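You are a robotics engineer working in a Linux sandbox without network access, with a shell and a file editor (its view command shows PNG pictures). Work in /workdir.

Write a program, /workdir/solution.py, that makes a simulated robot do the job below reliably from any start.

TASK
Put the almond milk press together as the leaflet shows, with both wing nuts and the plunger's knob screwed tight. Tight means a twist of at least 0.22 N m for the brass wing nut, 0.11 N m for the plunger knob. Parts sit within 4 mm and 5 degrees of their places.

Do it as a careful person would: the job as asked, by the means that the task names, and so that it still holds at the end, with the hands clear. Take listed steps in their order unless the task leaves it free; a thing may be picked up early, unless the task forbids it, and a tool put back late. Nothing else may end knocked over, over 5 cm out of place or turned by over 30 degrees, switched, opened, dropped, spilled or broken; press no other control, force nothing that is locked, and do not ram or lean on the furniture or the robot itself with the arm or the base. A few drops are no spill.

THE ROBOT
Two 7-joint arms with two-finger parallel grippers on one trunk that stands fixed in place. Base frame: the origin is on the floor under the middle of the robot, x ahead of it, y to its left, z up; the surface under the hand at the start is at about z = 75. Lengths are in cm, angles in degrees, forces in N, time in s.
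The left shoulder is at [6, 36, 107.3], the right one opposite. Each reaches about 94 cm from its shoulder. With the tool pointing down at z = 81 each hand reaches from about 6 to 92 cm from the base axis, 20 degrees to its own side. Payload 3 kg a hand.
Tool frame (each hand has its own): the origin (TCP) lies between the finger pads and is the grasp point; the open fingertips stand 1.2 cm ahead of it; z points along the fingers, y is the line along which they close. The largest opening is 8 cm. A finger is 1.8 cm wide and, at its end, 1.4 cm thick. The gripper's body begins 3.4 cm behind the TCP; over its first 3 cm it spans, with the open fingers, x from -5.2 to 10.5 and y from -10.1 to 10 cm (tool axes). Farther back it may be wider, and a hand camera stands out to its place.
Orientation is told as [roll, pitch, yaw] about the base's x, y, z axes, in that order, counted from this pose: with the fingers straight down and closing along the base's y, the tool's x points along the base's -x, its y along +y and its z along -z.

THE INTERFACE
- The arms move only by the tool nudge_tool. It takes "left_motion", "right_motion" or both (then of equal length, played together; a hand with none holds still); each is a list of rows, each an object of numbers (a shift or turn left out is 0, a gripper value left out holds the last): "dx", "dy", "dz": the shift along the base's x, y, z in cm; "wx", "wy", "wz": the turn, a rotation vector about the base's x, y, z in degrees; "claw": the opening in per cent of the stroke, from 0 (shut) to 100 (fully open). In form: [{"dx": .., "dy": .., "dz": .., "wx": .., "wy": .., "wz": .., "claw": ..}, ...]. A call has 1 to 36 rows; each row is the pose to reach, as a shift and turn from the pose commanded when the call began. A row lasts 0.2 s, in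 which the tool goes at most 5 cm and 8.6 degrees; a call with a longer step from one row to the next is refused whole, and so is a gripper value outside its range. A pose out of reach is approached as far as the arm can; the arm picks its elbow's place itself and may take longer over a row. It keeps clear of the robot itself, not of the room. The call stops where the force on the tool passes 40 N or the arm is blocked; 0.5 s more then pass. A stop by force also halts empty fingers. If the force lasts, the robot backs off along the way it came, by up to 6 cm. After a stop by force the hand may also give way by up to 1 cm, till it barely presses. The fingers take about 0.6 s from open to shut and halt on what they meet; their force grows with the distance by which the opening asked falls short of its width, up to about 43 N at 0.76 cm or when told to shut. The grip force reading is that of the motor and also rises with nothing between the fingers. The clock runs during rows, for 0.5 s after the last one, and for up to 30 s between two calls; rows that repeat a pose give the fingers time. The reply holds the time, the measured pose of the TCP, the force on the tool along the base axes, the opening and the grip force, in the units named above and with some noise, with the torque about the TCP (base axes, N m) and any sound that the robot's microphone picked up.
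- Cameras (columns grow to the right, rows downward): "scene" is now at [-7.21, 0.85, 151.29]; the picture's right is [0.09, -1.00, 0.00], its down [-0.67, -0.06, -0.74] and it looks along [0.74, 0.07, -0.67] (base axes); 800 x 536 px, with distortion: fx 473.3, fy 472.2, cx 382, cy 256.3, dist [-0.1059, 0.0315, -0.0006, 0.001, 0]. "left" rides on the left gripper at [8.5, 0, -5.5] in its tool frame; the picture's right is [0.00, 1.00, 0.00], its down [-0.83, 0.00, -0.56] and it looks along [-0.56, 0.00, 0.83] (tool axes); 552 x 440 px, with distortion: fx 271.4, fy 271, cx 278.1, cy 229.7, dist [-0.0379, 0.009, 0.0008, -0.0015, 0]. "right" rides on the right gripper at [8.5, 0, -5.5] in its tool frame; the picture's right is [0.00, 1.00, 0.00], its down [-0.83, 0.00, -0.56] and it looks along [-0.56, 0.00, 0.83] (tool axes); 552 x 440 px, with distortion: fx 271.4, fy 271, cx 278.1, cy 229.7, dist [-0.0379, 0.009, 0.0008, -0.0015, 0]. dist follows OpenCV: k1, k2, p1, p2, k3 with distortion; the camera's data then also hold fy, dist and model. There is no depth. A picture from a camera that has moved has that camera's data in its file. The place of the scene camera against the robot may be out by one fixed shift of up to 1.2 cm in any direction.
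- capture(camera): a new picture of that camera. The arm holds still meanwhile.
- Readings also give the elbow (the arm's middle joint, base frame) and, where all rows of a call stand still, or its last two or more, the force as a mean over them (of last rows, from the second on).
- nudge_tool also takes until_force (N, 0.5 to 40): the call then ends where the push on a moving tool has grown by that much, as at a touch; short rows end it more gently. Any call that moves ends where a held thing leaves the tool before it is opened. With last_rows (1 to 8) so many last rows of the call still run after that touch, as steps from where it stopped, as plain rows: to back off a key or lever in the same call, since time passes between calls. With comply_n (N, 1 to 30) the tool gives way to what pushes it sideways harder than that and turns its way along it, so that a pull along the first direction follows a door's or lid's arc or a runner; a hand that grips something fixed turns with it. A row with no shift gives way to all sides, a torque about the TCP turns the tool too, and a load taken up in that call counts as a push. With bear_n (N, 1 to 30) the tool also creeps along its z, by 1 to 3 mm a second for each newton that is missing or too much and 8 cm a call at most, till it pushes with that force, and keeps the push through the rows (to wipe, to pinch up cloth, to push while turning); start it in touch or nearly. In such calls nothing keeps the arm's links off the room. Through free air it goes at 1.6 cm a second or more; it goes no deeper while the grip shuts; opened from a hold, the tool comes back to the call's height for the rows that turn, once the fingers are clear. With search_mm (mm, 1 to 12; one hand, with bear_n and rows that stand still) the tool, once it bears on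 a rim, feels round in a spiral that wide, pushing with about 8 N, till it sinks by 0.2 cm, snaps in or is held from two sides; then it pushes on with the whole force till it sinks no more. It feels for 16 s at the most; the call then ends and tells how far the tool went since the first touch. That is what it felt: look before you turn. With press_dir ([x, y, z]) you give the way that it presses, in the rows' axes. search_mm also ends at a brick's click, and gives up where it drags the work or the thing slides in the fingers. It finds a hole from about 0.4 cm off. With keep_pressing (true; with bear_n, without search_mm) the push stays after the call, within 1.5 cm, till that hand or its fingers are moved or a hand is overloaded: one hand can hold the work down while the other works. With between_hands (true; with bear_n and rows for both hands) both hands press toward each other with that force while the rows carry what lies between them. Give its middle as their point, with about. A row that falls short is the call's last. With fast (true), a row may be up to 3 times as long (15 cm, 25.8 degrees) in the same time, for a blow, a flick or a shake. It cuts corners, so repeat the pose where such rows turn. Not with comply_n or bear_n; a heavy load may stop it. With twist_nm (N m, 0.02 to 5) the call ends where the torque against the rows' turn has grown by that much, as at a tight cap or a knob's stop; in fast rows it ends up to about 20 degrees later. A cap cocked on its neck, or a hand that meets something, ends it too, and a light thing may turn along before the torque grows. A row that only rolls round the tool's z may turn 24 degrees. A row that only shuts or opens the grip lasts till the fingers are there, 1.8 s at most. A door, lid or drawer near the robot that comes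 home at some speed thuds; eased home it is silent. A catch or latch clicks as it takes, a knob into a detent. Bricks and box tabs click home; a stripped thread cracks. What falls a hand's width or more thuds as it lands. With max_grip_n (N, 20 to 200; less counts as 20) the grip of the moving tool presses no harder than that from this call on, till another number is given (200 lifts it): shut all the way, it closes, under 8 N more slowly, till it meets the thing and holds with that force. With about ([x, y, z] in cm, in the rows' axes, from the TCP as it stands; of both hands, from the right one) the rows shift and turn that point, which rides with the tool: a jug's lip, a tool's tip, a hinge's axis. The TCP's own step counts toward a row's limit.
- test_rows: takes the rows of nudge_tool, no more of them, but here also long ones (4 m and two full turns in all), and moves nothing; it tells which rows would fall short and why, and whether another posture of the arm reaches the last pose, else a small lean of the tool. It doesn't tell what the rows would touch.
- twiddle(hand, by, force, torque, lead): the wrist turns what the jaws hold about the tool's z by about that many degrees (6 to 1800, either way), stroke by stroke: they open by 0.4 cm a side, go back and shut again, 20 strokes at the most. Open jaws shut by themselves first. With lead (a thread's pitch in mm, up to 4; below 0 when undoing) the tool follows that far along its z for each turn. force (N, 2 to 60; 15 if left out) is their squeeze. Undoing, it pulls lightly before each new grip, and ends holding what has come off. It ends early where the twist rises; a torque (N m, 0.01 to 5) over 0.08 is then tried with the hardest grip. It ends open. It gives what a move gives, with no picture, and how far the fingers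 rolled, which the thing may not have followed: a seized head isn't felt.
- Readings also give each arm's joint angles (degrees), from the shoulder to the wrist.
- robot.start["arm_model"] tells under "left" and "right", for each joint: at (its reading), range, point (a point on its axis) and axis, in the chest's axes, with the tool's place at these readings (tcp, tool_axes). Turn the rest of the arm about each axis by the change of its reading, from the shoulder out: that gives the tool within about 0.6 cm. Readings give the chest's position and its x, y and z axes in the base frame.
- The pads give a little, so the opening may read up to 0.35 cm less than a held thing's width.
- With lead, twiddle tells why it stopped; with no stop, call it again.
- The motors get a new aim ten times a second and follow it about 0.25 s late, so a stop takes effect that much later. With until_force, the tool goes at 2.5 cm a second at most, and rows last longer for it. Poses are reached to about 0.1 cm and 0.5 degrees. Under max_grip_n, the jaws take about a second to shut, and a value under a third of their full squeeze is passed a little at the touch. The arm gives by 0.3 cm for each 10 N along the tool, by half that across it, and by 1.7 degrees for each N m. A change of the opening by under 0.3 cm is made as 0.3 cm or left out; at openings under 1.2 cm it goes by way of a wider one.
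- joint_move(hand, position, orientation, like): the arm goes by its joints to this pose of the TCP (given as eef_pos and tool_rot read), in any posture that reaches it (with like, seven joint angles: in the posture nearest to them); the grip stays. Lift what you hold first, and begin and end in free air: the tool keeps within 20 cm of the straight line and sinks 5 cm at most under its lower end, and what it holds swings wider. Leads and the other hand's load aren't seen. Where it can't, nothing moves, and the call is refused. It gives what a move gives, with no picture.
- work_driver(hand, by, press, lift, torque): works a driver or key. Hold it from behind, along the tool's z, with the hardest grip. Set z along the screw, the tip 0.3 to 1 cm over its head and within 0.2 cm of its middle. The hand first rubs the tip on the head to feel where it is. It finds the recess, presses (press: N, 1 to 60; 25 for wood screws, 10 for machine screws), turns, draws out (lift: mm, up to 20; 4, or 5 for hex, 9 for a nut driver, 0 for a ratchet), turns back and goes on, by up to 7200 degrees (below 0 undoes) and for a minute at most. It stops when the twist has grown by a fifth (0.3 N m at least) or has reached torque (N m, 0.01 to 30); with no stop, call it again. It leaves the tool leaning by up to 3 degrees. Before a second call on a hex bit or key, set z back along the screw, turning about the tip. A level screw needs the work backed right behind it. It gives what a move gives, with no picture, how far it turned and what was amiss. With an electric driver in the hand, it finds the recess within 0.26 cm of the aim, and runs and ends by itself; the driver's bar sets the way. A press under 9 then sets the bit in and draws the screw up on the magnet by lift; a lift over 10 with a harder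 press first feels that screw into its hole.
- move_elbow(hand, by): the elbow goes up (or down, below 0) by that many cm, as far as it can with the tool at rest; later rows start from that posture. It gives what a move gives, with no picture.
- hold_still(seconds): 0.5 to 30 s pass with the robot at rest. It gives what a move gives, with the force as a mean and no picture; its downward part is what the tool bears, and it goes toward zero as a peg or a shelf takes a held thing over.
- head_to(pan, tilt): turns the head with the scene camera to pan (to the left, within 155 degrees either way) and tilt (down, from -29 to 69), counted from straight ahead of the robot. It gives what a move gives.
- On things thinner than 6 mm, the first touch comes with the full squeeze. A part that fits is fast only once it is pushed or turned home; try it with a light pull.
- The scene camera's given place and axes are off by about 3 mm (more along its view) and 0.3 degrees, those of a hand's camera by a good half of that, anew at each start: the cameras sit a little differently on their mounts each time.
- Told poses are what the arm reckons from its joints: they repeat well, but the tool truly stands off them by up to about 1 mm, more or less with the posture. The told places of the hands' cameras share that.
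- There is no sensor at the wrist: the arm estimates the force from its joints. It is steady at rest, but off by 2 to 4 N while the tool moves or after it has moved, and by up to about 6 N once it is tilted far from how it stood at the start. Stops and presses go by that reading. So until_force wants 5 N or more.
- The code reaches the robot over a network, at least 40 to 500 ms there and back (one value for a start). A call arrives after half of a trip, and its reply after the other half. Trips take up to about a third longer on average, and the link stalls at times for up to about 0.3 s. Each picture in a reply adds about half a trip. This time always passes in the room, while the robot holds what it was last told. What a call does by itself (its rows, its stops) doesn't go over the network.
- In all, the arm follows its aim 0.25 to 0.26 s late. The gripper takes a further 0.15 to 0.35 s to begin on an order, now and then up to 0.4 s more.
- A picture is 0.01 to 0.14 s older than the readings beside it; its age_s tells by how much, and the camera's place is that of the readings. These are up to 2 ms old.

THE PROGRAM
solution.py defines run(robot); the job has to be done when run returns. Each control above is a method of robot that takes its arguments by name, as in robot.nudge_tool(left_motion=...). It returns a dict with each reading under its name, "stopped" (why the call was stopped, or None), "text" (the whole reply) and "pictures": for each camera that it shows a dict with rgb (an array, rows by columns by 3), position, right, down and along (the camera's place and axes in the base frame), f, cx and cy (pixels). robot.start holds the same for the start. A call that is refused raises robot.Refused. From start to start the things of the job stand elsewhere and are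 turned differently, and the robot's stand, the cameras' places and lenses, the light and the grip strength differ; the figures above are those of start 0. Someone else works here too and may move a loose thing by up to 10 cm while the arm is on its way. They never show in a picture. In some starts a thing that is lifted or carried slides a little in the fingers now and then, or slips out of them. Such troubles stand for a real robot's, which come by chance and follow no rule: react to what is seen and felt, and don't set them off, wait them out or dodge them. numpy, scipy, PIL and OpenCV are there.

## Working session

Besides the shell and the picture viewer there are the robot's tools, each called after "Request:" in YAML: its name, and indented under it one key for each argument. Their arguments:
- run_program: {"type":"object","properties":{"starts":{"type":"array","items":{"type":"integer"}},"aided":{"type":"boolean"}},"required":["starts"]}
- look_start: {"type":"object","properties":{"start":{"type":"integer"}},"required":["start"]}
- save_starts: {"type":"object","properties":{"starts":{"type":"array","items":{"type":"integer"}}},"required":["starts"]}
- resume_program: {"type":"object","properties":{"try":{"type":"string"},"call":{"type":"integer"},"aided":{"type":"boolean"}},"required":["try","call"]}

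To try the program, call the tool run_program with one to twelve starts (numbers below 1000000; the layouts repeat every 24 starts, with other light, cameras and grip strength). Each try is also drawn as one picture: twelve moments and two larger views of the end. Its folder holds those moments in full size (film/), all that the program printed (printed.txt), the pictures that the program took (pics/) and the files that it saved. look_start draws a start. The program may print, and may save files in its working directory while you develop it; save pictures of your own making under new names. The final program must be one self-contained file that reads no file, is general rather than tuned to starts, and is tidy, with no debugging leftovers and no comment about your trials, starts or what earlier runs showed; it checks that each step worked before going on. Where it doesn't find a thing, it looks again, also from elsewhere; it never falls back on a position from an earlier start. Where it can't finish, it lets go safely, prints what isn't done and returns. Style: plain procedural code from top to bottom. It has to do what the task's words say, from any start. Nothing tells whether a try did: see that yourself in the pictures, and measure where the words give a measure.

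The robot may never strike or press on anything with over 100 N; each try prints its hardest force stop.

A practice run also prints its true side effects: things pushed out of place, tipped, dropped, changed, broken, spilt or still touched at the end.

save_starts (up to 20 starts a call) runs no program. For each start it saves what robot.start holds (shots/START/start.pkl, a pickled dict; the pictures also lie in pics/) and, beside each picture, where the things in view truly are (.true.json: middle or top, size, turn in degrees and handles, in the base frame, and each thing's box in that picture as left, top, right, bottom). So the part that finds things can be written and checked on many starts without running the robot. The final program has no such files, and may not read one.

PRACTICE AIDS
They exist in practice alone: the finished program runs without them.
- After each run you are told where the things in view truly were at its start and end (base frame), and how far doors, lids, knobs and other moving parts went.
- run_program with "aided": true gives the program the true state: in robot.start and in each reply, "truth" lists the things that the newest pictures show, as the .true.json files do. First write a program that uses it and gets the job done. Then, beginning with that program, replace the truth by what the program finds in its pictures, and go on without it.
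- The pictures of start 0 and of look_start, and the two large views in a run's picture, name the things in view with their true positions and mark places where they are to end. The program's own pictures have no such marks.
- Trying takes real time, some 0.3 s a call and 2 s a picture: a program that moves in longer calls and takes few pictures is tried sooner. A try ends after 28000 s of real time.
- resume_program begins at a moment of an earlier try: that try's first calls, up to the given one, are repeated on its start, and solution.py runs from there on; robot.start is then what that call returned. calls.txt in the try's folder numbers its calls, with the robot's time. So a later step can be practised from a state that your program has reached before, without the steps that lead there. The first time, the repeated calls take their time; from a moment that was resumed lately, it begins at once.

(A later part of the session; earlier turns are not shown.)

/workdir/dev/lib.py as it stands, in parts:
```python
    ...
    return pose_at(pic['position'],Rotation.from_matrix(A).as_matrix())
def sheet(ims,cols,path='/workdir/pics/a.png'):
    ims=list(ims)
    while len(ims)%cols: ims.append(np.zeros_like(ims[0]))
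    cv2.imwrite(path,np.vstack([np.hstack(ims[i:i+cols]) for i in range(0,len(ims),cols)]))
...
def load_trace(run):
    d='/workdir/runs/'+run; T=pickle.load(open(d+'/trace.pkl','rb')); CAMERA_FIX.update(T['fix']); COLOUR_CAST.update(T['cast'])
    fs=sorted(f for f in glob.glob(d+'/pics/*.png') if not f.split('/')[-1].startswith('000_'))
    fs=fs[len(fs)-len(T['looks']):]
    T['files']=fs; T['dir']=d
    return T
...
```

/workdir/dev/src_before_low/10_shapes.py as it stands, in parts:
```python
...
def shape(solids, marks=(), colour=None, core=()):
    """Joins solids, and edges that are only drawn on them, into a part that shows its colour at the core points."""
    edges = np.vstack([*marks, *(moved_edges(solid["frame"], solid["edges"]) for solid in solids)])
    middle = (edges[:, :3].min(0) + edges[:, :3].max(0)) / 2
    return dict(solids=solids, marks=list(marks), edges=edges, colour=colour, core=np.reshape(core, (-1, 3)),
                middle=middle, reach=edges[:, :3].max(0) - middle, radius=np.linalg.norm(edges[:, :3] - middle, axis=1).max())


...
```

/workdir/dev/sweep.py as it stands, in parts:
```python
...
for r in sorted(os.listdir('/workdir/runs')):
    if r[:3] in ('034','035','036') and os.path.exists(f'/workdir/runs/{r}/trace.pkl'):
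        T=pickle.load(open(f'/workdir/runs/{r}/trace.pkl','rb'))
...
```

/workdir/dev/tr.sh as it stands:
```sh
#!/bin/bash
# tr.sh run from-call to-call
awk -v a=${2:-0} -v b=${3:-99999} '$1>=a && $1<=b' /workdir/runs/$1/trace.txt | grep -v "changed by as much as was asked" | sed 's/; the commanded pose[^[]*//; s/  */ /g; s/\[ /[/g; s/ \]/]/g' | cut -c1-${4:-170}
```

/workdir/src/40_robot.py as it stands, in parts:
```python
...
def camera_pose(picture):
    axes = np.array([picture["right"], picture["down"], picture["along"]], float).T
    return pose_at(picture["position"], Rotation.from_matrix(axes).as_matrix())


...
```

Request:
run_program:
  starts: [100,101,102,103,104,105,106,107,108,109,110,111]

```text
start 100: the program ran to its end; ended at 1097 s after 638 calls; force stops 2, the hardest at 40 N; side effects: none; picture: runs/039_start100/film.png
truly, at the start (base frame, cm): press base middle [70.5, -0.1, 84.0], turned -64.0 degrees; milk bowl middle [75.6, 22.7, 78.2], turned -90.0 degrees; white sieve stand middle [61.0, 22.3, 77.0], turned 0.0 degrees; sieve disc middle [56.3, -23.2, 76.8], turned 51.0 degrees; perforated cylinder middle [86.9, -37.4, 79.2], turned -94.0 degrees; plunger middle [76.8, -47.6, 83.8], turned 0.0 degrees; walnut crossbar middle [68.8, 40.5, 76.8], turned 0.0 degrees; black spacer sleeve middle [71.8, 33.0, 82.4], turned -90.0 degrees; black spacer sleeve middle [68.3, -30.0, 82.4], turned -90.0 degrees; plunger knob middle [64.6, -47.8, 76.8], turned 109.0 degrees; brass wing nut middle [51.7, 19.5, 75.8], turned 117.0 degrees; brass wing nut middle [77.6, -26.4, 76.8], turned 65.0 degrees; drying board middle [68.8, 29.5, 76.5], turned -90.0 degrees; lid middle [98.5, 27.5, 84.9], turned -75.0 degrees
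truly, at the end (base frame, cm): press base middle [70.6, -0.2, 84.0], turned -65.0 degrees; milk bowl middle [70.7, -0.2, 79.4], turned -92.0 degrees; white sieve stand middle [70.7, -0.2, 78.6], turned -113.0 degrees; perforated cylinder middle [70.7, -0.2, 82.7], turned 2.0 degrees; plunger middle [70.7, -0.2, 87.4], turned -122.0 degrees; walnut crossbar middle [70.6, -0.3, 90.8], turned -65.0 degrees; black spacer sleeve middle [67.3, 6.8, 83.6], turned -95.0 degrees; black spacer sleeve middle [73.9, -7.4, 83.6], turned -167.0 degrees; plunger knob middle [70.7, -0.2, 96.4], turned -101.0 degrees; brass wing nut middle [67.3, 6.8, 92.6], turned -45.0 degrees; brass wing nut middle [73.9, -7.3, 92.6], turned 163.0 degrees
The press is put together.

start 101: the program ran to its end; ended at 770 s after 415 calls; force stops 0; side effects: none; picture: runs/039_start101/film.png
truly, at the start (base frame, cm): press base middle [63.4, -5.6, 84.0], turned -94.0 degrees; milk bowl middle [75.4, 12.9, 78.2], turned -95.0 degrees; white sieve stand middle [60.7, 11.8, 77.0], turned 95.0 degrees; sieve disc middle [72.2, -49.7, 76.6], turned -35.0 degrees; perforated cylinder middle [78.0, -18.2, 79.2], turned 74.0 degrees; plunger middle [78.2, -34.9, 84.4], turned 112.0 degrees; walnut crossbar middle [71.5, 40.1, 76.5], turned -172.0 degrees; black spacer sleeve middle [66.8, 28.0, 82.4], turned -90.0 degrees; black spacer sleeve middle [63.3, -35.0, 82.4], turned -90.0 degrees; plunger knob middle [52.3, -45.4, 77.8], turned -78.0 degrees; brass wing nut middle [48.5, 13.6, 76.2], turned 31.0 degrees; brass wing nut middle [59.4, -41.8, 76.8], turned -147.0 degrees; drying board middle [63.8, 24.5, 76.5], turned -90.0 degrees; lid middle [93.5, 22.5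, 84.9], turned -75.0 degrees; drying board middle [63.8, -34.5, 76.5], turned -90.0 degrees; carob jar middle [93.5, 22.5, 80.1], turned -75.0 degrees
truly, at the end (base frame, cm): press base middle [63.4, -5.7, 84.0], turned -95.0 degrees; milk bowl middle [63.5, -5.7, 79.4], turned -100.0 degrees; white sieve stand middle [63.4, -5.7, 78.6], turned 130.0 degrees; perforated cylinder middle [63.5, -5.8, 82.7], turned 89.0 degrees; plunger middle [63.5, -5.8, 87.4], turned -155.0 degrees; walnut crossbar middle [63.4, -5.8, 90.8], turned 85.0 degrees; black spacer sleeve middle [64.0, 2.1, 83.6], turned -156.0 degrees; black spacer sleeve middle [62.7, -13.5, 83.6], turned -53.0 degrees; plunger knob middle [52.3, -45.4, 77.8], turned -78.0 degrees; brass wing nut middle [64.1, 2.1, 93.4], turned 101.0 degrees; brass wing nut middle [62.8, -13.5, 92.6], turned -158.0 degrees; drying board middle [63.8, -34.5, 76.5], turned -90.0 degrees
Stopped: the nut 2 is lost. Not done: nut 2, knob.

start 102: the program ran to its end; ended at 740 s after 400 calls; force stops 1, the hardest at 40 N; side effects: press nut1 on the floor; picture: runs/039_start102/film.png
truly, at the start (base frame, cm): press base middle [70.0, 0.0, 84.0], turned -90.0 degrees; milk bowl middle [75.6, 22.7, 78.2], turned -90.0 degrees; white sieve stand middle [55.4, 4.1, 76.0], turned 122.0 degrees; sieve disc middle [56.1, -39.3, 76.8], turned 148.0 degrees; perforated cylinder middle [82.2, -10.7, 78.7], turned -5.0 degrees; plunger middle [79.4, -34.0, 84.4], turned -44.0 degrees; walnut crossbar middle [68.8, 40.5, 76.8], turned 0.0 degrees; black spacer sleeve middle [71.8, 33.0, 82.4], turned -90.0 degrees; black spacer sleeve middle [68.3, -30.0, 82.4], turned -90.0 degrees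; plunger knob middle [68.5, -39.7, 77.8], turned 23.0 degrees; brass wing nut middle [52.8, 38.8, 75.7], turned -58.0 degrees; brass wing nut middle [51.3, -22.9, 75.8], turned -74.0 degrees; drying board middle [68.8, -29.5, 76.5], turned -90.0 degrees; drying board middle [68.8, 29.5, 76.5], turned -90.0 degrees
truly, at the end (base frame, cm): press base middle [70.0, 0.0, 84.0], turned -90.0 degrees; milk bowl middle [70.0, 0.0, 79.4], turned -116.0 degrees; white sieve stand middle [70.1, 0.1, 78.6], turned 45.0 degrees; perforated cylinder middle [70.0, 0.0, 82.7], turned 40.0 degrees; plunger middle [70.0, 0.0, 87.4], turned -17.0 degrees; walnut crossbar middle [70.0, 0.1, 90.8], turned -90.0 degrees; black spacer sleeve middle [69.9, 7.8, 83.6], turned -57.0 degrees; black spacer sleeve middle [70.0, -7.8, 83.6], turned 32.0 degrees; plunger knob middle [68.5, -39.7, 77.8], turned 23.0 degrees; brass wing nut middle [70.0, 7.8, 92.6], turned -38.0 degrees
Stopped: the nut 2 is lost. Not done: nut 2, knob.

start 103: the program ran to its end; ended at 1252 s after 703 calls; force stops 0; side effects: none; picture: runs/039_start103/film.png
truly, at the start (base frame, cm): press base middle [75.0, -15.0, 84.0], turned -90.0 degrees; milk bowl middle [85.6, 2.4, 78.2], turned 91.0 degrees; white sieve stand middle [66.0, 7.3, 77.0], turned 0.0 degrees; sieve disc middle [61.1, -12.1, 75.8], turned -125.0 degrees; perforated cylinder middle [88.1, -37.8, 79.7], turned 165.0 degrees; plunger middle [62.5, -46.6, 84.4], turned -104.0 degrees; walnut crossbar middle [67.4, 33.0, 75.8], turned 0.0 degrees; black spacer sleeve middle [76.8, 18.0, 82.4], turned -90.0 degrees; black spacer sleeve middle [73.3, -45.0, 82.4], turned -90.0 degrees; plunger knob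 middle [70.9, -38.1, 77.8], turned 102.0 degrees; brass wing nut middle [61.9, 27.8, 76.8], turned -154.0 degrees; brass wing nut middle [91.1, -46.4, 75.8], turned 48.0 degrees; drying board middle [73.8, 14.5, 76.5], turned -90.0 degrees
truly, at the end (base frame, cm): press base middle [75.0, -15.0, 84.0], turned -91.0 degrees; milk bowl middle [74.9, -15.0, 79.4], turned 87.0 degrees; white sieve stand middle [75.0, -15.0, 78.6], turned 114.0 degrees; perforated cylinder middle [75.0, -15.0, 82.7], turned -159.0 degrees; plunger middle [75.1, -15.1, 87.4], turned 122.0 degrees; walnut crossbar middle [75.0, -15.1, 90.8], turned -91.0 degrees; black spacer sleeve middle [75.0, -7.3, 83.6], turned -54.0 degrees; black spacer sleeve middle [74.8, -22.9, 83.6], turned -180.0 degrees; plunger knob middle [75.1, -15.1, 96.4], turned 129.0 degrees; brass wing nut middle [75.1, -7.2, 92.6], turned 17.0 degrees; brass wing nut middle [74.9, -22.8, 92.6], turned 153.0 degrees
The press is put together.

start 104: the program ran to its end; ended at 1146 s after 664 calls; force stops 0; side effects: none; picture: runs/039_start104/film.png
truly, at the start (base frame, cm): press base middle [75.0, 5.0, 84.0], turned -90.0 degrees; milk bowl middle [86.7, 23.2, 78.2], turned -172.0 degrees; white sieve stand middle [66.0, 27.3, 77.0], turned 0.0 degrees; sieve disc middle [63.4, -11.8, 76.8], turned 51.0 degrees; perforated cylinder middle [81.4, -14.9, 79.7], turned 11.0 degrees; plunger middle [64.8, -28.9, 84.4], turned -43.0 degrees; walnut crossbar middle [73.8, 45.5, 76.8], turned 0.0 degrees; black spacer sleeve middle [76.8, 38.0, 82.4], turned -90.0 degrees; black spacer sleeve middle [73.3, -25.0, 82.4], turned -90.0 degrees; plunger knob middle [65.7, -44.7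, 76.8], turned 28.0 degrees; brass wing nut middle [83.0, 37.5, 76.8], turned -145.0 degrees; brass wing nut middle [90.6, -11.5, 75.8], turned 36.0 degrees; drying board middle [73.8, -24.5, 76.5], turned -90.0 degrees; drying board middle [73.8, 34.5, 76.5], turned -90.0 degrees
truly, at the end (base frame, cm): press base middle [75.0, 5.0, 84.0], turned -90.0 degrees; milk bowl middle [74.9, 5.1, 79.4], turned -163.0 degrees; white sieve stand middle [74.9, 5.0, 78.6], turned 36.0 degrees; sieve disc middle [74.9, 5.0, 79.6], turned -21.0 degrees; perforated cylinder middle [75.0, 5.0, 82.7], turned -26.0 degrees; plunger middle [75.0, 5.0, 87.4], turned 43.0 degrees; walnut crossbar middle [74.9, 5.0, 90.8], turned -90.0 degrees; black spacer sleeve middle [75.1, 12.8, 83.6], turned 120.0 degrees; black spacer sleeve middle [74.9, -2.8, 83.6], turned -162.0 degrees; plunger knob middle [75.0, 5.0, 96.4], turned -73.0 degrees; brass wing nut middle [75.0, 12.8, 92.6], turned -29.0 degrees; brass wing nut middle [75.0, -2.8, 92.6], turned 154.0 degrees
The press is put together.

start 105: the program ran to its end; ended at 1126 s after 593 calls; force stops 0; side effects: none; picture: runs/039_start105/film.png
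truly, at the start (base frame, cm): press base middle [68.4, 5.3, 84.0], turned -89.0 degrees; milk bowl middle [75.6, 27.7, 78.2], turned -90.0 degrees; white sieve stand middle [55.8, 23.2, 77.0], turned 147.0 degrees; sieve disc middle [55.9, -24.0, 76.8], turned 61.0 degrees; perforated cylinder middle [76.5, -14.3, 79.7], turned -101.0 degrees; plunger middle [81.7, -29.3, 84.4], turned 18.0 degrees; walnut crossbar middle [67.5, 53.6, 75.8], turned -5.0 degrees; black spacer sleeve middle [71.8, 38.0, 82.4], turned -90.0 degrees; black spacer sleeve middle [68.5, -24.5, 82.4], turned -89.0 degrees; plunger knob middle [70.5, -40.3, 76.8], turned -97.0 degrees; brass wing nut middle [79.8, 43.6, 76.8], turned 134.0 degrees; brass wing nut middle [68.8, -35.3, 76.8], turned 151.0 degrees; drying board middle [69.0, -24.0, 76.5], turned -89.0 degrees; drying board middle [68.8, 34.5, 76.5], turned -90.0 degrees
truly, at the end (base frame, cm): press base middle [68.5, 5.4, 84.0], turned -90.0 degrees; milk bowl middle [68.6, 5.4, 79.4], turned -120.0 degrees; white sieve stand middle [68.6, 5.5, 78.6], turned 55.0 degrees; sieve disc middle [68.6, 5.6, 79.6], turned -142.0 degrees; perforated cylinder middle [68.6, 5.4, 82.7], turned -30.0 degrees; plunger middle [68.7, 5.4, 87.4], turned -148.0 degrees; walnut crossbar middle [68.5, 5.4, 90.8], turned -90.0 degrees; black spacer sleeve middle [68.5, 13.2, 83.6], turned -50.0 degrees; black spacer sleeve middle [68.5, -2.4, 83.6], turned 99.0 degrees; plunger knob middle [68.7, 5.4, 96.4], turned 17.0 degrees; brass wing nut middle [68.5, 13.2, 92.6], turned -38.0 degrees; brass wing nut middle [68.5, -2.4, 92.6], turned 169.0 degrees
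The press is put together.

start 106: the program ran to its end; ended at 1115 s after 638 calls; force stops 0; side effects: none; picture: runs/039_start106/film.png
truly, at the start (base frame, cm): press base middle [75.6, 4.3, 84.0], turned -91.0 degrees; milk bowl middle [80.6, 27.7, 78.2], turned -90.0 degrees; white sieve stand middle [67.4, 22.9, 77.0], turned -26.0 degrees; sieve disc middle [60.2, 1.6, 75.8], turned -47.0 degrees; perforated cylinder middle [58.0, -14.4, 79.3], turned 39.0 degrees; plunger middle [83.5, -37.8, 84.4], turned -170.0 degrees; walnut crossbar middle [69.0, 52.4, 76.3], turned 16.0 degrees; black spacer sleeve middle [76.8, 38.0, 82.4], turned -90.0 degrees; black spacer sleeve middle [74.7, -25.4, 82.4], turned -84.0 degrees; plunger knob middle [64.7, -30.6, 77.8], turned -131.0 degrees; brass wing nut middle [58.3, 36.5, 75.8], turned -4.0 degrees; brass wing nut middle [72.3, -14.3, 76.8], turned -116.0 degrees; drying board middle [73.8, 34.5, 76.5], turned -90.0 degrees; drying board middle [75.1, -24.8, 76.5], turned -84.0 degrees
truly, at the end (base frame, cm): press base middle [75.6, 4.5, 84.0], turned -91.0 degrees; milk bowl middle [75.7, 4.5, 79.4], turned -143.0 degrees; white sieve stand middle [75.7, 4.5, 78.6], turned -140.0 degrees; perforated cylinder middle [75.6, 4.5, 82.7], turned 144.0 degrees; plunger middle [75.6, 4.5, 87.4], turned 45.0 degrees; walnut crossbar middle [75.6, 4.5, 90.8], turned -92.0 degrees; black spacer sleeve middle [75.8, 12.3, 83.6], turned -27.0 degrees; black spacer sleeve middle [75.4, -3.4, 83.6], turned 155.0 degrees; plunger knob middle [75.6, 4.5, 96.4], turned 106.0 degrees; brass wing nut middle [75.8, 12.3, 92.6], turned -22.0 degrees; brass wing nut middle [75.4,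 -3.3, 92.6], turned 155.0 degrees
The press is put together.

start 107: the program ran to its end; ended at 1154 s after 670 calls; force stops 0; side effects: none; picture: runs/039_start107/film.png
truly, at the start (base frame, cm): press base middle [69.3, -15.6, 84.0], turned -85.0 degrees; milk bowl middle [75.6, 7.7, 78.2], turned -90.0 degrees; white sieve stand middle [59.1, 4.6, 77.0], turned 179.0 degrees; sieve disc middle [78.6, -61.3, 76.4], turned 102.0 degrees; perforated cylinder middle [66.5, -37.8, 79.7], turned 119.0 degrees; plunger middle [86.9, -47.5, 83.9], turned 86.0 degrees; walnut crossbar middle [68.8, 25.5, 76.8], turned 0.0 degrees; black spacer sleeve middle [71.8, 18.0, 82.4], turned -90.0 degrees; black spacer sleeve middle [68.1, -45.9, 82.4], turned -87.0 degrees; plunger knob middle [55.6, -27.5, 76.8], turned 161.0 degrees; brass wing nut middle [63.9, 32.4, 75.8], turned 82.0 degrees; brass wing nut middle [59.3, -54.0, 76.8], turned 164.0 degrees; drying board middle [68.5, -45.4, 76.5], turned -87.0 degrees; drying board middle [68.8, 14.5, 76.5], turned -90.0 degrees
truly, at the end (base frame, cm): press base middle [69.3, -15.7, 84.0], turned -85.0 degrees; milk bowl middle [69.3, -15.7, 79.4], turned -134.0 degrees; white sieve stand middle [69.3, -15.6, 78.6], turned -44.0 degrees; perforated cylinder middle [69.4, -15.7, 82.7], turned 121.0 degrees; plunger middle [69.4, -15.8, 87.4], turned 15.0 degrees; walnut crossbar middle [69.3, -15.7, 90.8], turned 95.0 degrees; black spacer sleeve middle [68.6, -7.9, 83.6], turned -117.0 degrees; black spacer sleeve middle [70.0, -23.5, 83.6], turned 88.0 degrees; plunger knob middle [69.4, -15.8, 96.4], turned 122.0 degrees; brass wing nut middle [68.6, -8.0, 92.6], turned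 9.0 degrees; brass wing nut middle [70.0, -23.5, 92.6], turned 159.0 degrees; drying board middle [68.5, -45.4, 76.5], turned -87.0 degrees
The press is put together.

start 108: the program ran to its end; ended at 1285 s after 532 calls; force stops 0; side effects: none; picture: runs/039_start108/film.png
truly, at the start (base frame, cm): press base middle [70.4, -5.0, 84.0], turned -92.0 degrees; milk bowl middle [80.5, 28.8, 78.2], turned 94.0 degrees; white sieve stand middle [56.0, 14.6, 77.0], turned -85.0 degrees; sieve disc middle [56.3, -20.6, 76.8], turned -118.0 degrees; perforated cylinder middle [78.3, -30.0, 79.7], turned 72.0 degrees; plunger middle [75.5, -52.9, 83.8], turned 87.0 degrees; walnut crossbar middle [66.6, 44.0, 75.8], turned -18.0 degrees; black spacer sleeve middle [71.8, 28.0, 82.4], turned -90.0 degrees; black spacer sleeve middle [68.0, -34.7, 82.4], turned -95.0 degrees; plunger knob middle [66.2, -53.5, 76.8], turned -21.0 degrees; brass wing nut middle [51.9, 4.2, 75.8], turned 94.0 degrees; brass wing nut middle [52.8, -39.9, 76.0], turned 80.0 degrees; drying board middle [68.8, 24.5, 76.5], turned -90.0 degrees; drying board middle [68.5, -34.3, 76.5], turned -95.0 degrees; lid middle [98.5, 22.5, 84.9], turned -75.0 degrees; carob jar middle [98.5, 22.5, 80.1], turned -75.0 degrees
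truly, at the end (base frame, cm): press base middle [69.7, -5.1, 84.0], turned -99.0 degrees; milk bowl middle [69.6, -5.2, 79.4], turned 143.0 degrees; white sieve stand middle [69.6, -5.0, 78.6], turned -68.0 degrees; perforated cylinder middle [69.5, -5.0, 82.7], turned 92.0 degrees; plunger middle [69.6, -5.0, 87.4], turned 125.0 degrees; walnut crossbar middle [69.6, -5.1, 90.8], turned -99.0 degrees; black spacer sleeve middle [70.9, 2.6, 83.6], turned 106.0 degrees; black spacer sleeve middle [68.5, -12.9, 83.6], turned 38.0 degrees; plunger knob middle [66.2, -53.5, 76.8], turned -21.0 degrees; brass wing nut middle [70.8, 2.6, 92.6], turned -54.0 degrees; brass wing nut middle [69.8, -13.1, 92.6], turned -168.0 degrees
Stopped: found no way to take the nut 2. Not done: nut 2, knob.

start 109: the program ran to its end; ended at 1362 s after 644 calls; force stops 0; side effects: none; picture: runs/039_start109/film.png
truly, at the start (base frame, cm): press base middle [70.5, -5.5, 84.0], turned -92.0 degrees; milk bowl middle [80.9, 17.3, 78.2], turned -172.0 degrees; white sieve stand middle [57.6, 13.8, 77.0], turned -72.0 degrees; sieve disc middle [66.0, -23.0, 76.8], turned -61.0 degrees; perforated cylinder middle [83.6, -37.9, 79.7], turned -143.0 degrees; plunger middle [72.7, -46.0, 84.4], turned 86.0 degrees; walnut crossbar middle [74.6, 42.2, 75.8], turned 0.0 degrees; black spacer sleeve middle [71.8, 28.0, 82.4], turned -90.0 degrees; black spacer sleeve middle [69.2, -35.0, 82.4], turned -89.0 degrees; plunger knob middle [81.6, -25.4, 77.8], turned -7.0 degrees; brass wing nut middle [53.3, 32.4, 75.9], turned 158.0 degrees; brass wing nut middle [58.3, -49.3, 75.9], turned -159.0 degrees; drying board middle [68.8, 24.5, 76.5], turned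 -90.0 degrees
truly, at the end (base frame, cm): press base middle [70.5, -5.5, 84.0], turned -92.0 degrees; milk bowl middle [70.6, -5.4, 79.4], turned 163.0 degrees; white sieve stand middle [70.6, -5.4, 78.6], turned -141.0 degrees; perforated cylinder middle [70.6, -5.5, 82.7], turned -105.0 degrees; plunger middle [70.6, -5.5, 87.4], turned -161.0 degrees; walnut crossbar middle [70.5, -5.6, 90.8], turned -92.0 degrees; black spacer sleeve middle [70.8, 2.4, 83.6], turned 118.0 degrees; black spacer sleeve middle [70.3, -13.3, 83.6], turned -45.0 degrees; plunger knob middle [70.6, -5.5, 96.4], turned -152.0 degrees; brass wing nut middle [70.8, 2.3, 92.6], turned -42.0 degrees; brass wing nut middle [70.3, -13.3, 92.6], turned 35.0 degrees
The press is put together.

start 110: the program ran to its end; ended at 1083 s after 619 calls; force stops 0; side effects: none; picture: runs/039_start110/film.png
truly, at the start (base frame, cm): press base middle [65.5, -5.6, 84.0], turned -99.0 degrees; milk bowl middle [76.0, 15.1, 78.2], turned -4.0 degrees; white sieve stand middle [60.2, 12.7, 77.0], turned -14.0 degrees; sieve disc middle [50.5, -25.7, 76.8], turned 174.0 degrees; perforated cylinder middle [67.0, -23.2, 79.7], turned 81.0 degrees; plunger middle [82.2, -38.7, 83.9], turned -57.0 degrees; walnut crossbar middle [69.6, 43.1, 76.3], turned -19.0 degrees; black spacer sleeve middle [66.8, 28.0, 82.4], turned -90.0 degrees; black spacer sleeve middle [63.5, -36.5, 82.4], turned -81.0 degrees; plunger knob middle [53.3, -44.7, 77.8], turned 124.0 degrees; brass wing nut middle [48.5, -1.6, 75.8], turned 73.0 degrees; brass wing nut middle [68.4, -50.8, 75.8], turned -8.0 degrees; drying board middle [63.9, -35.9, 76.5], turned -81.0 degrees; drying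 board middle [63.8, 24.5, 76.5], turned -90.0 degrees; lid middle [93.5, 22.5, 84.9], turned -75.0 degrees
truly, at the end (base frame, cm): press base middle [65.5, -5.7, 84.0], turned -99.0 degrees; milk bowl middle [65.6, -5.7, 79.4], turned -25.0 degrees; white sieve stand middle [65.5, -5.7, 78.6], turned -137.0 degrees; perforated cylinder middle [65.5, -5.8, 82.7], turned 8.0 degrees; plunger middle [65.6, -5.8, 87.4], turned -99.0 degrees; walnut crossbar middle [65.5, -5.8, 90.8], turned -99.0 degrees; black spacer sleeve middle [66.8, 2.0, 83.6], turned 124.0 degrees; black spacer sleeve middle [64.4, -13.4, 83.6], turned 63.0 degrees; plunger knob middle [65.6, -5.8, 96.4], turned -129.0 degrees; brass wing nut middle [66.7, 2.0, 92.6], turned -42.0 degrees; brass wing nut middle [64.4, -13.4, 92.6], turned 177.0 degrees; drying board middle [63.9, -35.9, 76.5], turned -81.0 degrees
The press is put together.

start 111: the program ran to its end; ended at 998 s after 594 calls; force stops 0; side effects: none; picture: runs/039_start111/film.png
truly, at the start (base frame, cm): press base middle [70.0, 0.0, 84.0], turned -90.0 degrees; milk bowl middle [76.5, 18.0, 78.2], turned -96.0 degrees; white sieve stand middle [62.5, 18.1, 77.0], turned 82.0 degrees; sieve disc middle [56.5, -14.2, 76.6], turned -78.0 degrees; perforated cylinder middle [56.5, -48.4, 78.7], turned 18.0 degrees; plunger middle [74.7, -40.1, 84.4], turned 92.0 degrees; walnut crossbar middle [75.2, 47.3, 76.3], turned -166.0 degrees; black spacer sleeve middle [71.0, 32.7, 82.4], turned -92.0 degrees; black spacer sleeve middle [68.3, -30.0, 82.4], turned -90.0 degrees; plunger knob middle [75.1, -22.6, 77.8], turned 97.0 degrees; brass wing nut middle [51.7, 35.8, 75.8], turned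 -114.0 degrees; brass wing nut middle [61.5, -34.8, 76.8], turned 32.0 degrees; drying board middle [67.8, 29.3, 76.5], turned -92.0 degrees; drying board middle [68.8, -29.5, 76.5], turned -90.0 degrees; lid middle [98.5, 27.5, 84.9], turned -75.0 degrees; carob jar middle [98.5, 27.5, 80.1], turned -75.0 degrees
truly, at the end (base frame, cm): press base middle [70.4, 0.3, 84.0], turned -93.0 degrees; milk bowl middle [70.4, 0.4, 79.4], turned -107.0 degrees; white sieve stand middle [70.5, 0.3, 78.6], turned 38.0 degrees; sieve disc middle [70.5, 0.3, 79.6], turned -21.0 degrees; perforated cylinder middle [70.6, 0.3, 82.7], turned -3.0 degrees; plunger middle [70.6, 0.2, 87.4], turned 19.0 degrees; walnut crossbar middle [70.5, 0.3, 90.8], turned 87.0 degrees; black spacer sleeve middle [70.8, 8.0, 83.6], turned -155.0 degrees; black spacer sleeve middle [70.0, -7.6, 83.6], turned -65.0 degrees; plunger knob middle [70.6, 0.2, 96.4], turned -138.0 degrees; brass wing nut middle [70.8, 8.1, 92.6], turned -37.0 degrees; brass wing nut middle [70.0, -7.5, 92.6], turned 143.0 degrees
The press is put together.
```

```bash
cd /workdir; ls runs/039_start101 runs/039_start101/pics | tail -30 | tr '\n' ' '; echo; for s in 101 102 108; do echo "== $s"; wc -l runs/039_start$s/calls.txt; done; tail -62 runs/039_start101/calls.txt | cut -c1-220
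```

```text
427_right.json 427_right.png 429_left.json 429_left.png 430_right.json 430_right.png 432_left.json 432_left.png 433_right.json 433_right.png 439_right.json 439_right.png 442_right.json 442_right.png 448_left.json 448_left.png 449_right.json 449_right.png 451_left.json 451_left.png 452_right.json 452_right.png 454_left.json 454_left.png 455_right.json 455_right.png 457_left.json 457_left.png 458_right.json 458_right.png 
== 101
415 runs/039_start101/calls.txt
== 102
400 runs/039_start102/calls.txt
== 108
532 runs/039_start108/calls.txt
354 646.5 s nudge_tool
355 649.2 s nudge_tool
356 651.3 s nudge_tool
357 652.6 s nudge_tool
358 652.8 s capture
359 661.4 s nudge_tool
360 662.6 s nudge_tool
361 663.6 s nudge_tool
362 668.0 s nudge_tool
363 668.2 s capture
364 671.2 s nudge_tool
365 671.4 s capture
366 677.0 s nudge_tool
367 677.9 s nudge_tool
368 678.2 s capture
369 680.7 s nudge_tool
370 681.6 s nudge_tool
371 681.9 s capture
372 692.1 s nudge_tool
373 693.0 s nudge_tool
374 694.6 s nudge_tool
375 695.5 s nudge_tool
376 698.5 s nudge_tool
377 698.7 s capture
378 699.1 s capture
379 701.6 s nudge_tool
380 701.8 s capture
381 702.2 s capture
382 705.1 s nudge_tool
383 705.3 s capture
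384 705.6 s capture
385 708.2 s nudge_tool
386 708.4 s capture
387 708.7 s capture
388 723.4 s nudge_tool
389 725.1 s nudge_tool
390 729.2 s nudge_tool
391 730.1 s nudge_tool
392 730.3 s capture
393 732.9 s nudge_tool
394 733.8 s nudge_tool
395 734.1 s capture
396 739.7 s nudge_tool
397 740.6 s nudge_tool
398 745.1 s nudge_tool
399 746.0 s nudge_tool
400 749.1 s nudge_tool
401 749.3 s capture
402 749.6 s capture
403 752.2 s nudge_tool
404 752.4 s capture
405 752.7 s capture
406 755.7 s nudge_tool
407 755.9 s capture
408 756.2 s capture
409 758.8 s nudge_tool
410 759.0 s capture
411 759.3 s capture
412 764.0 s nudge_tool
413 765.6 s nudge_tool
414 767.8 s nudge_tool
415 769.4 s nudge_tool
```

```bash
cd /workdir; cat > dev/pics.py <<'E'
import sys,glob,cv2,json,numpy as np
run,a,b=sys.argv[1],int(sys.argv[2]),int(sys.argv[3]); cols=int(sys.argv[4]) if len(sys.argv)>4 else 4
d='/workdir/runs/'+run
caps=[int(l.split()[0]) for l in open(d+'/calls.txt') if 'capture' in l]
fs=sorted(f for f in glob.glob(d+'/pics/*.png') if not f.split('/')[-1].startswith('000_')); fs=fs[len(fs)-len(caps):]
ims=[]
for c,f in zip(caps,fs):
    if a<=c<=b:
        im=np.ascontiguousarray(cv2.imread(f)[::-1,::-1]); j=json.load(open(f[:-3]+'json'))
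        print(c,f.split('/')[-1],np.round(j['position'],1),np.round(j['along'],2))
        cv2.putText(im,'%d %s'%(c,f.split('_')[-1][0]),(3,16),0,.6,(0,0,255),2); ims.append(im)
while len(ims)%cols: ims.append(np.zeros_like(ims[0]))
im=np.vstack([np.hstack(ims[i:i+cols]) for i in range(0,len(ims),cols)])
if im.shape[1]>1800: im=cv2.resize(im,None,fx=1800/im.shape[1],fy=1800/im.shape[1],interpolation=cv2.INTER_AREA)
cv2.imwrite('/workdir/pics/a.png',im)
E
awk '$1>=315 && $1<=360' runs/039_start101/calls.txt | tr '\n' ';'; echo; python3 dev/pics.py 039_start101 325 372 4
```

```text
315 568.8 s nudge_tool;316 569.9 s nudge_tool;317 571.0 s nudge_tool;318 572.2 s nudge_tool;319 573.3 s nudge_tool;320 574.5 s nudge_tool;321 575.6 s nudge_tool;322 576.7 s nudge_tool;323 577.8 s nudge_tool;324 579.4 s nudge_tool;325 581.0 s nudge_tool;326 582.1 s nudge_tool;327 583.2 s nudge_tool;328 584.8 s nudge_tool;329 586.3 s nudge_tool;330 587.6 s nudge_tool;331 588.5 s nudge_tool;332 589.4 s nudge_tool;333 589.6 s capture;334 607.3 s nudge_tool;335 607.5 s capture;336 610.1 s nudge_tool;337 610.4 s capture;338 618.1 s nudge_tool;339 618.3 s capture;340 621.5 s nudge_tool;341 622.5 s nudge_tool;342 623.5 s nudge_tool;343 626.8 s nudge_tool;344 629.3 s nudge_tool;345 631.0 s nudge_tool;346 631.2 s capture;347 636.7 s nudge_tool;348 636.9 s capture;349 641.0 s nudge_tool;350 643.0 s nudge_tool;351 643.3 s capture;352 644.7 s nudge_tool;353 645.6 s nudge_tool;354 646.5 s nudge_tool;355 649.2 s nudge_tool;356 651.3 s nudge_tool;357 652.6 s nudge_tool;358 652.8 s capture;359 661.4 s nudge_tool;360 662.6 s nudge_tool;
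333 376_right.png [ 54.5 -14.6 103.5] [ 0.56  0.06 -0.83]
335 378_right.png [ 39.8  13.9 107.4] [ 0.56 -0.06 -0.83]
337 380_right.png [39.8 13.9 86.7] [ 0.56 -0.06 -0.82]
339 383_right.png [50.7  4.5 86.5] [-0.14  0.58 -0.8 ]
346 390_right.png [50.6  4.3 86.2] [-0.13  0.61 -0.78]
348 392_right.png [ 63.7   2.6 108. ] [ 0.22 -0.35 -0.91]
351 395_right.png [ 64.    2.6 106. ] [ 0.2  -0.36 -0.91]
358 403_right.png [ 64.5   2.7 108.3] [ 0.17 -0.36 -0.91]
363 408_left.png [ 58.8   8.5 115.6] [ 0.35 -0.42 -0.84]
365 410_left.png [ 58.9   8.4 104.2] [ 0.35 -0.41 -0.84]
368 413_left.png [ 49.7  -7.  113.6] [ 0.56 -0.   -0.83]
371 416_left.png [ 49.6  11.  113.5] [ 0.56 -0.   -0.83]
```

View /workdir/pics/a.png

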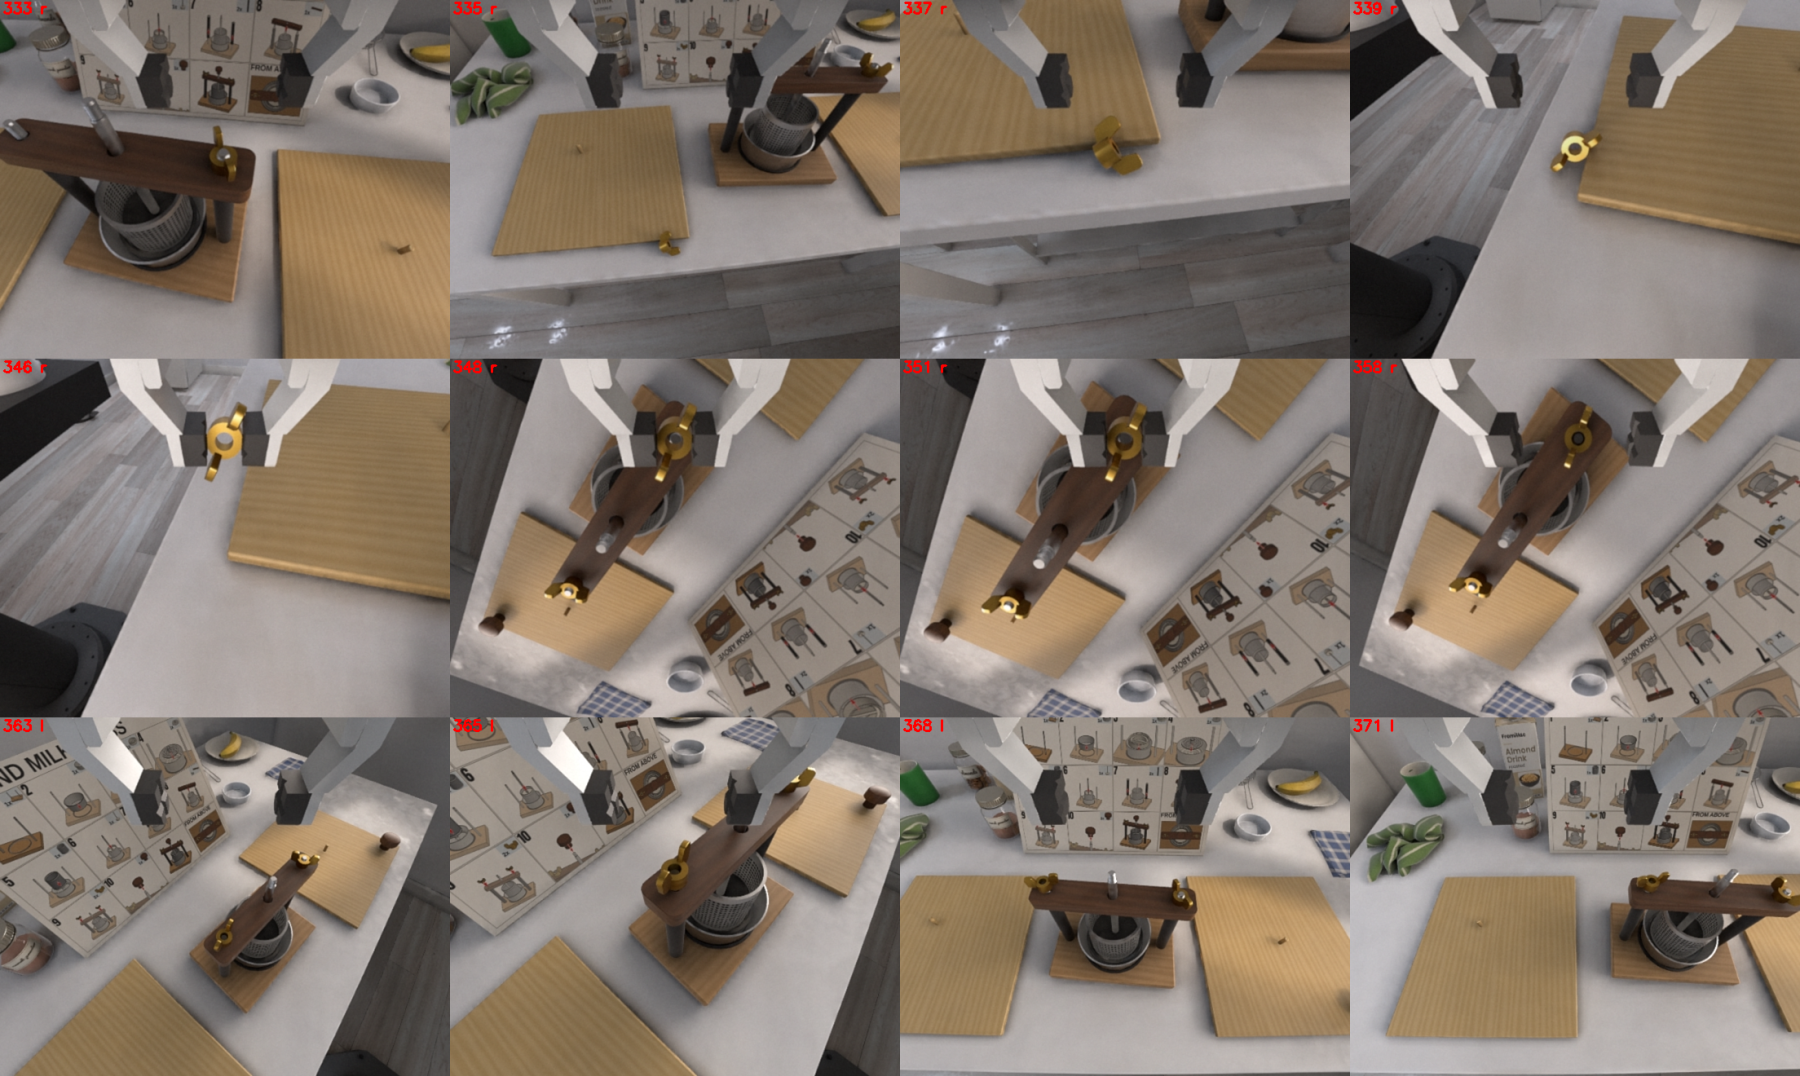

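```bash
cd /workdir; awk '$1>=325 && $1<=375' runs/039_start102/calls.txt | sed 's/ s nudge_tool//' | tr '\n' ';'; echo; cat runs/039_start102/printed.txt; python3 dev/pics.py 039_start102 318 368 4
```

```text
325 622.9;326 624.0;327 628.1;328 629.3;329 630.4;330 631.5;331 633.4;332 634.5;333 635.6;334 636.7;335 637.9;336 639.0;337 640.1;338 641.2;339 642.4;340 643.5;341 644.6;342 645.8;343 649.9;344 651.0;345 652.1;346 653.2;347 654.4;348 655.5;349 657.3;350 659.0;351 660.1;352 661.2;353 662.9;354 664.0;355 665.8;356 666.9;357 668.0;358 669.5;359 671.1;360 672.4;361 672.6 s capture;362 679.0;363 679.9;364 683.0;365 683.3 s capture;366 686.5;367 686.7 s capture;368 690.1;369 691.0;370 691.9;371 695.3;372 697.1;373 698.5;374 700.7 s hold_still;375 704.0;
Stopped: the nut 2 is lost. Not done: nut 2, knob.
361 406_left.png [ 65.   14.7 103.5] [ 0.33 -0.46 -0.83]
365 410_right.png [ 42.6 -25.5 115.5] [ 0.54  0.16 -0.82]
367 412_right.png [ 42.6 -25.6  85.7] [ 0.54  0.16 -0.82]
```

View /workdir/pics/a.png

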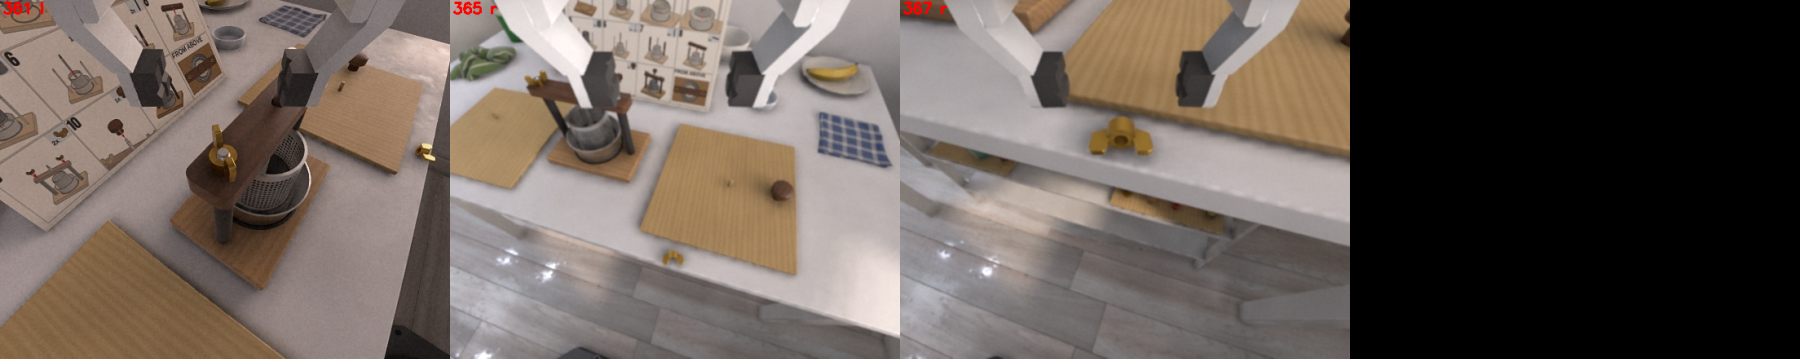

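```bash
cd /workdir; awk '$1>=372' runs/039_start102/calls.txt | sed 's/ s nudge_tool//' | tr '\n' ';'; echo; ls runs/039_start102 runs/039_start102/film; python3 dev/pics.py 039_start102 374 383 4; dev/tr.sh 037_start54 330 380 170 | grep -v roll | head -40
```

```text
372 697.1;373 698.5;374 700.7 s hold_still;375 704.0;376 705.0;377 705.2 s capture;378 707.8;379 708.7;380 708.9 s capture;381 710.8;382 711.7;383 714.9;384 715.8;385 718.9;386 719.1 s capture;387 719.5 s capture;388 722.1;389 722.3 s capture;390 722.6 s capture;391 725.7;392 725.9 s capture;393 726.2 s capture;394 728.9;395 729.2 s capture;396 729.6 s capture;397 735.1;398 736.0;399 738.9;400 739.9;
runs/039_start102:
calls.txt
film
film.png
pics
printed.txt
solution.py

runs/039_start102/film:
00_0s.png
01_50s.png
02_72s.png
03_114s.png
04_146s.png
05_182s.png
06_226s.png
07_285s.png
08_354s.png
09_507s.png
10_628s.png
11_740s.png
377 423_right.png [ 36.8 -32.  113.5] [ 0.57  0.   -0.82]
380 426_right.png [ 36.8 -14.  113.5] [ 0.57  0.   -0.82]
```

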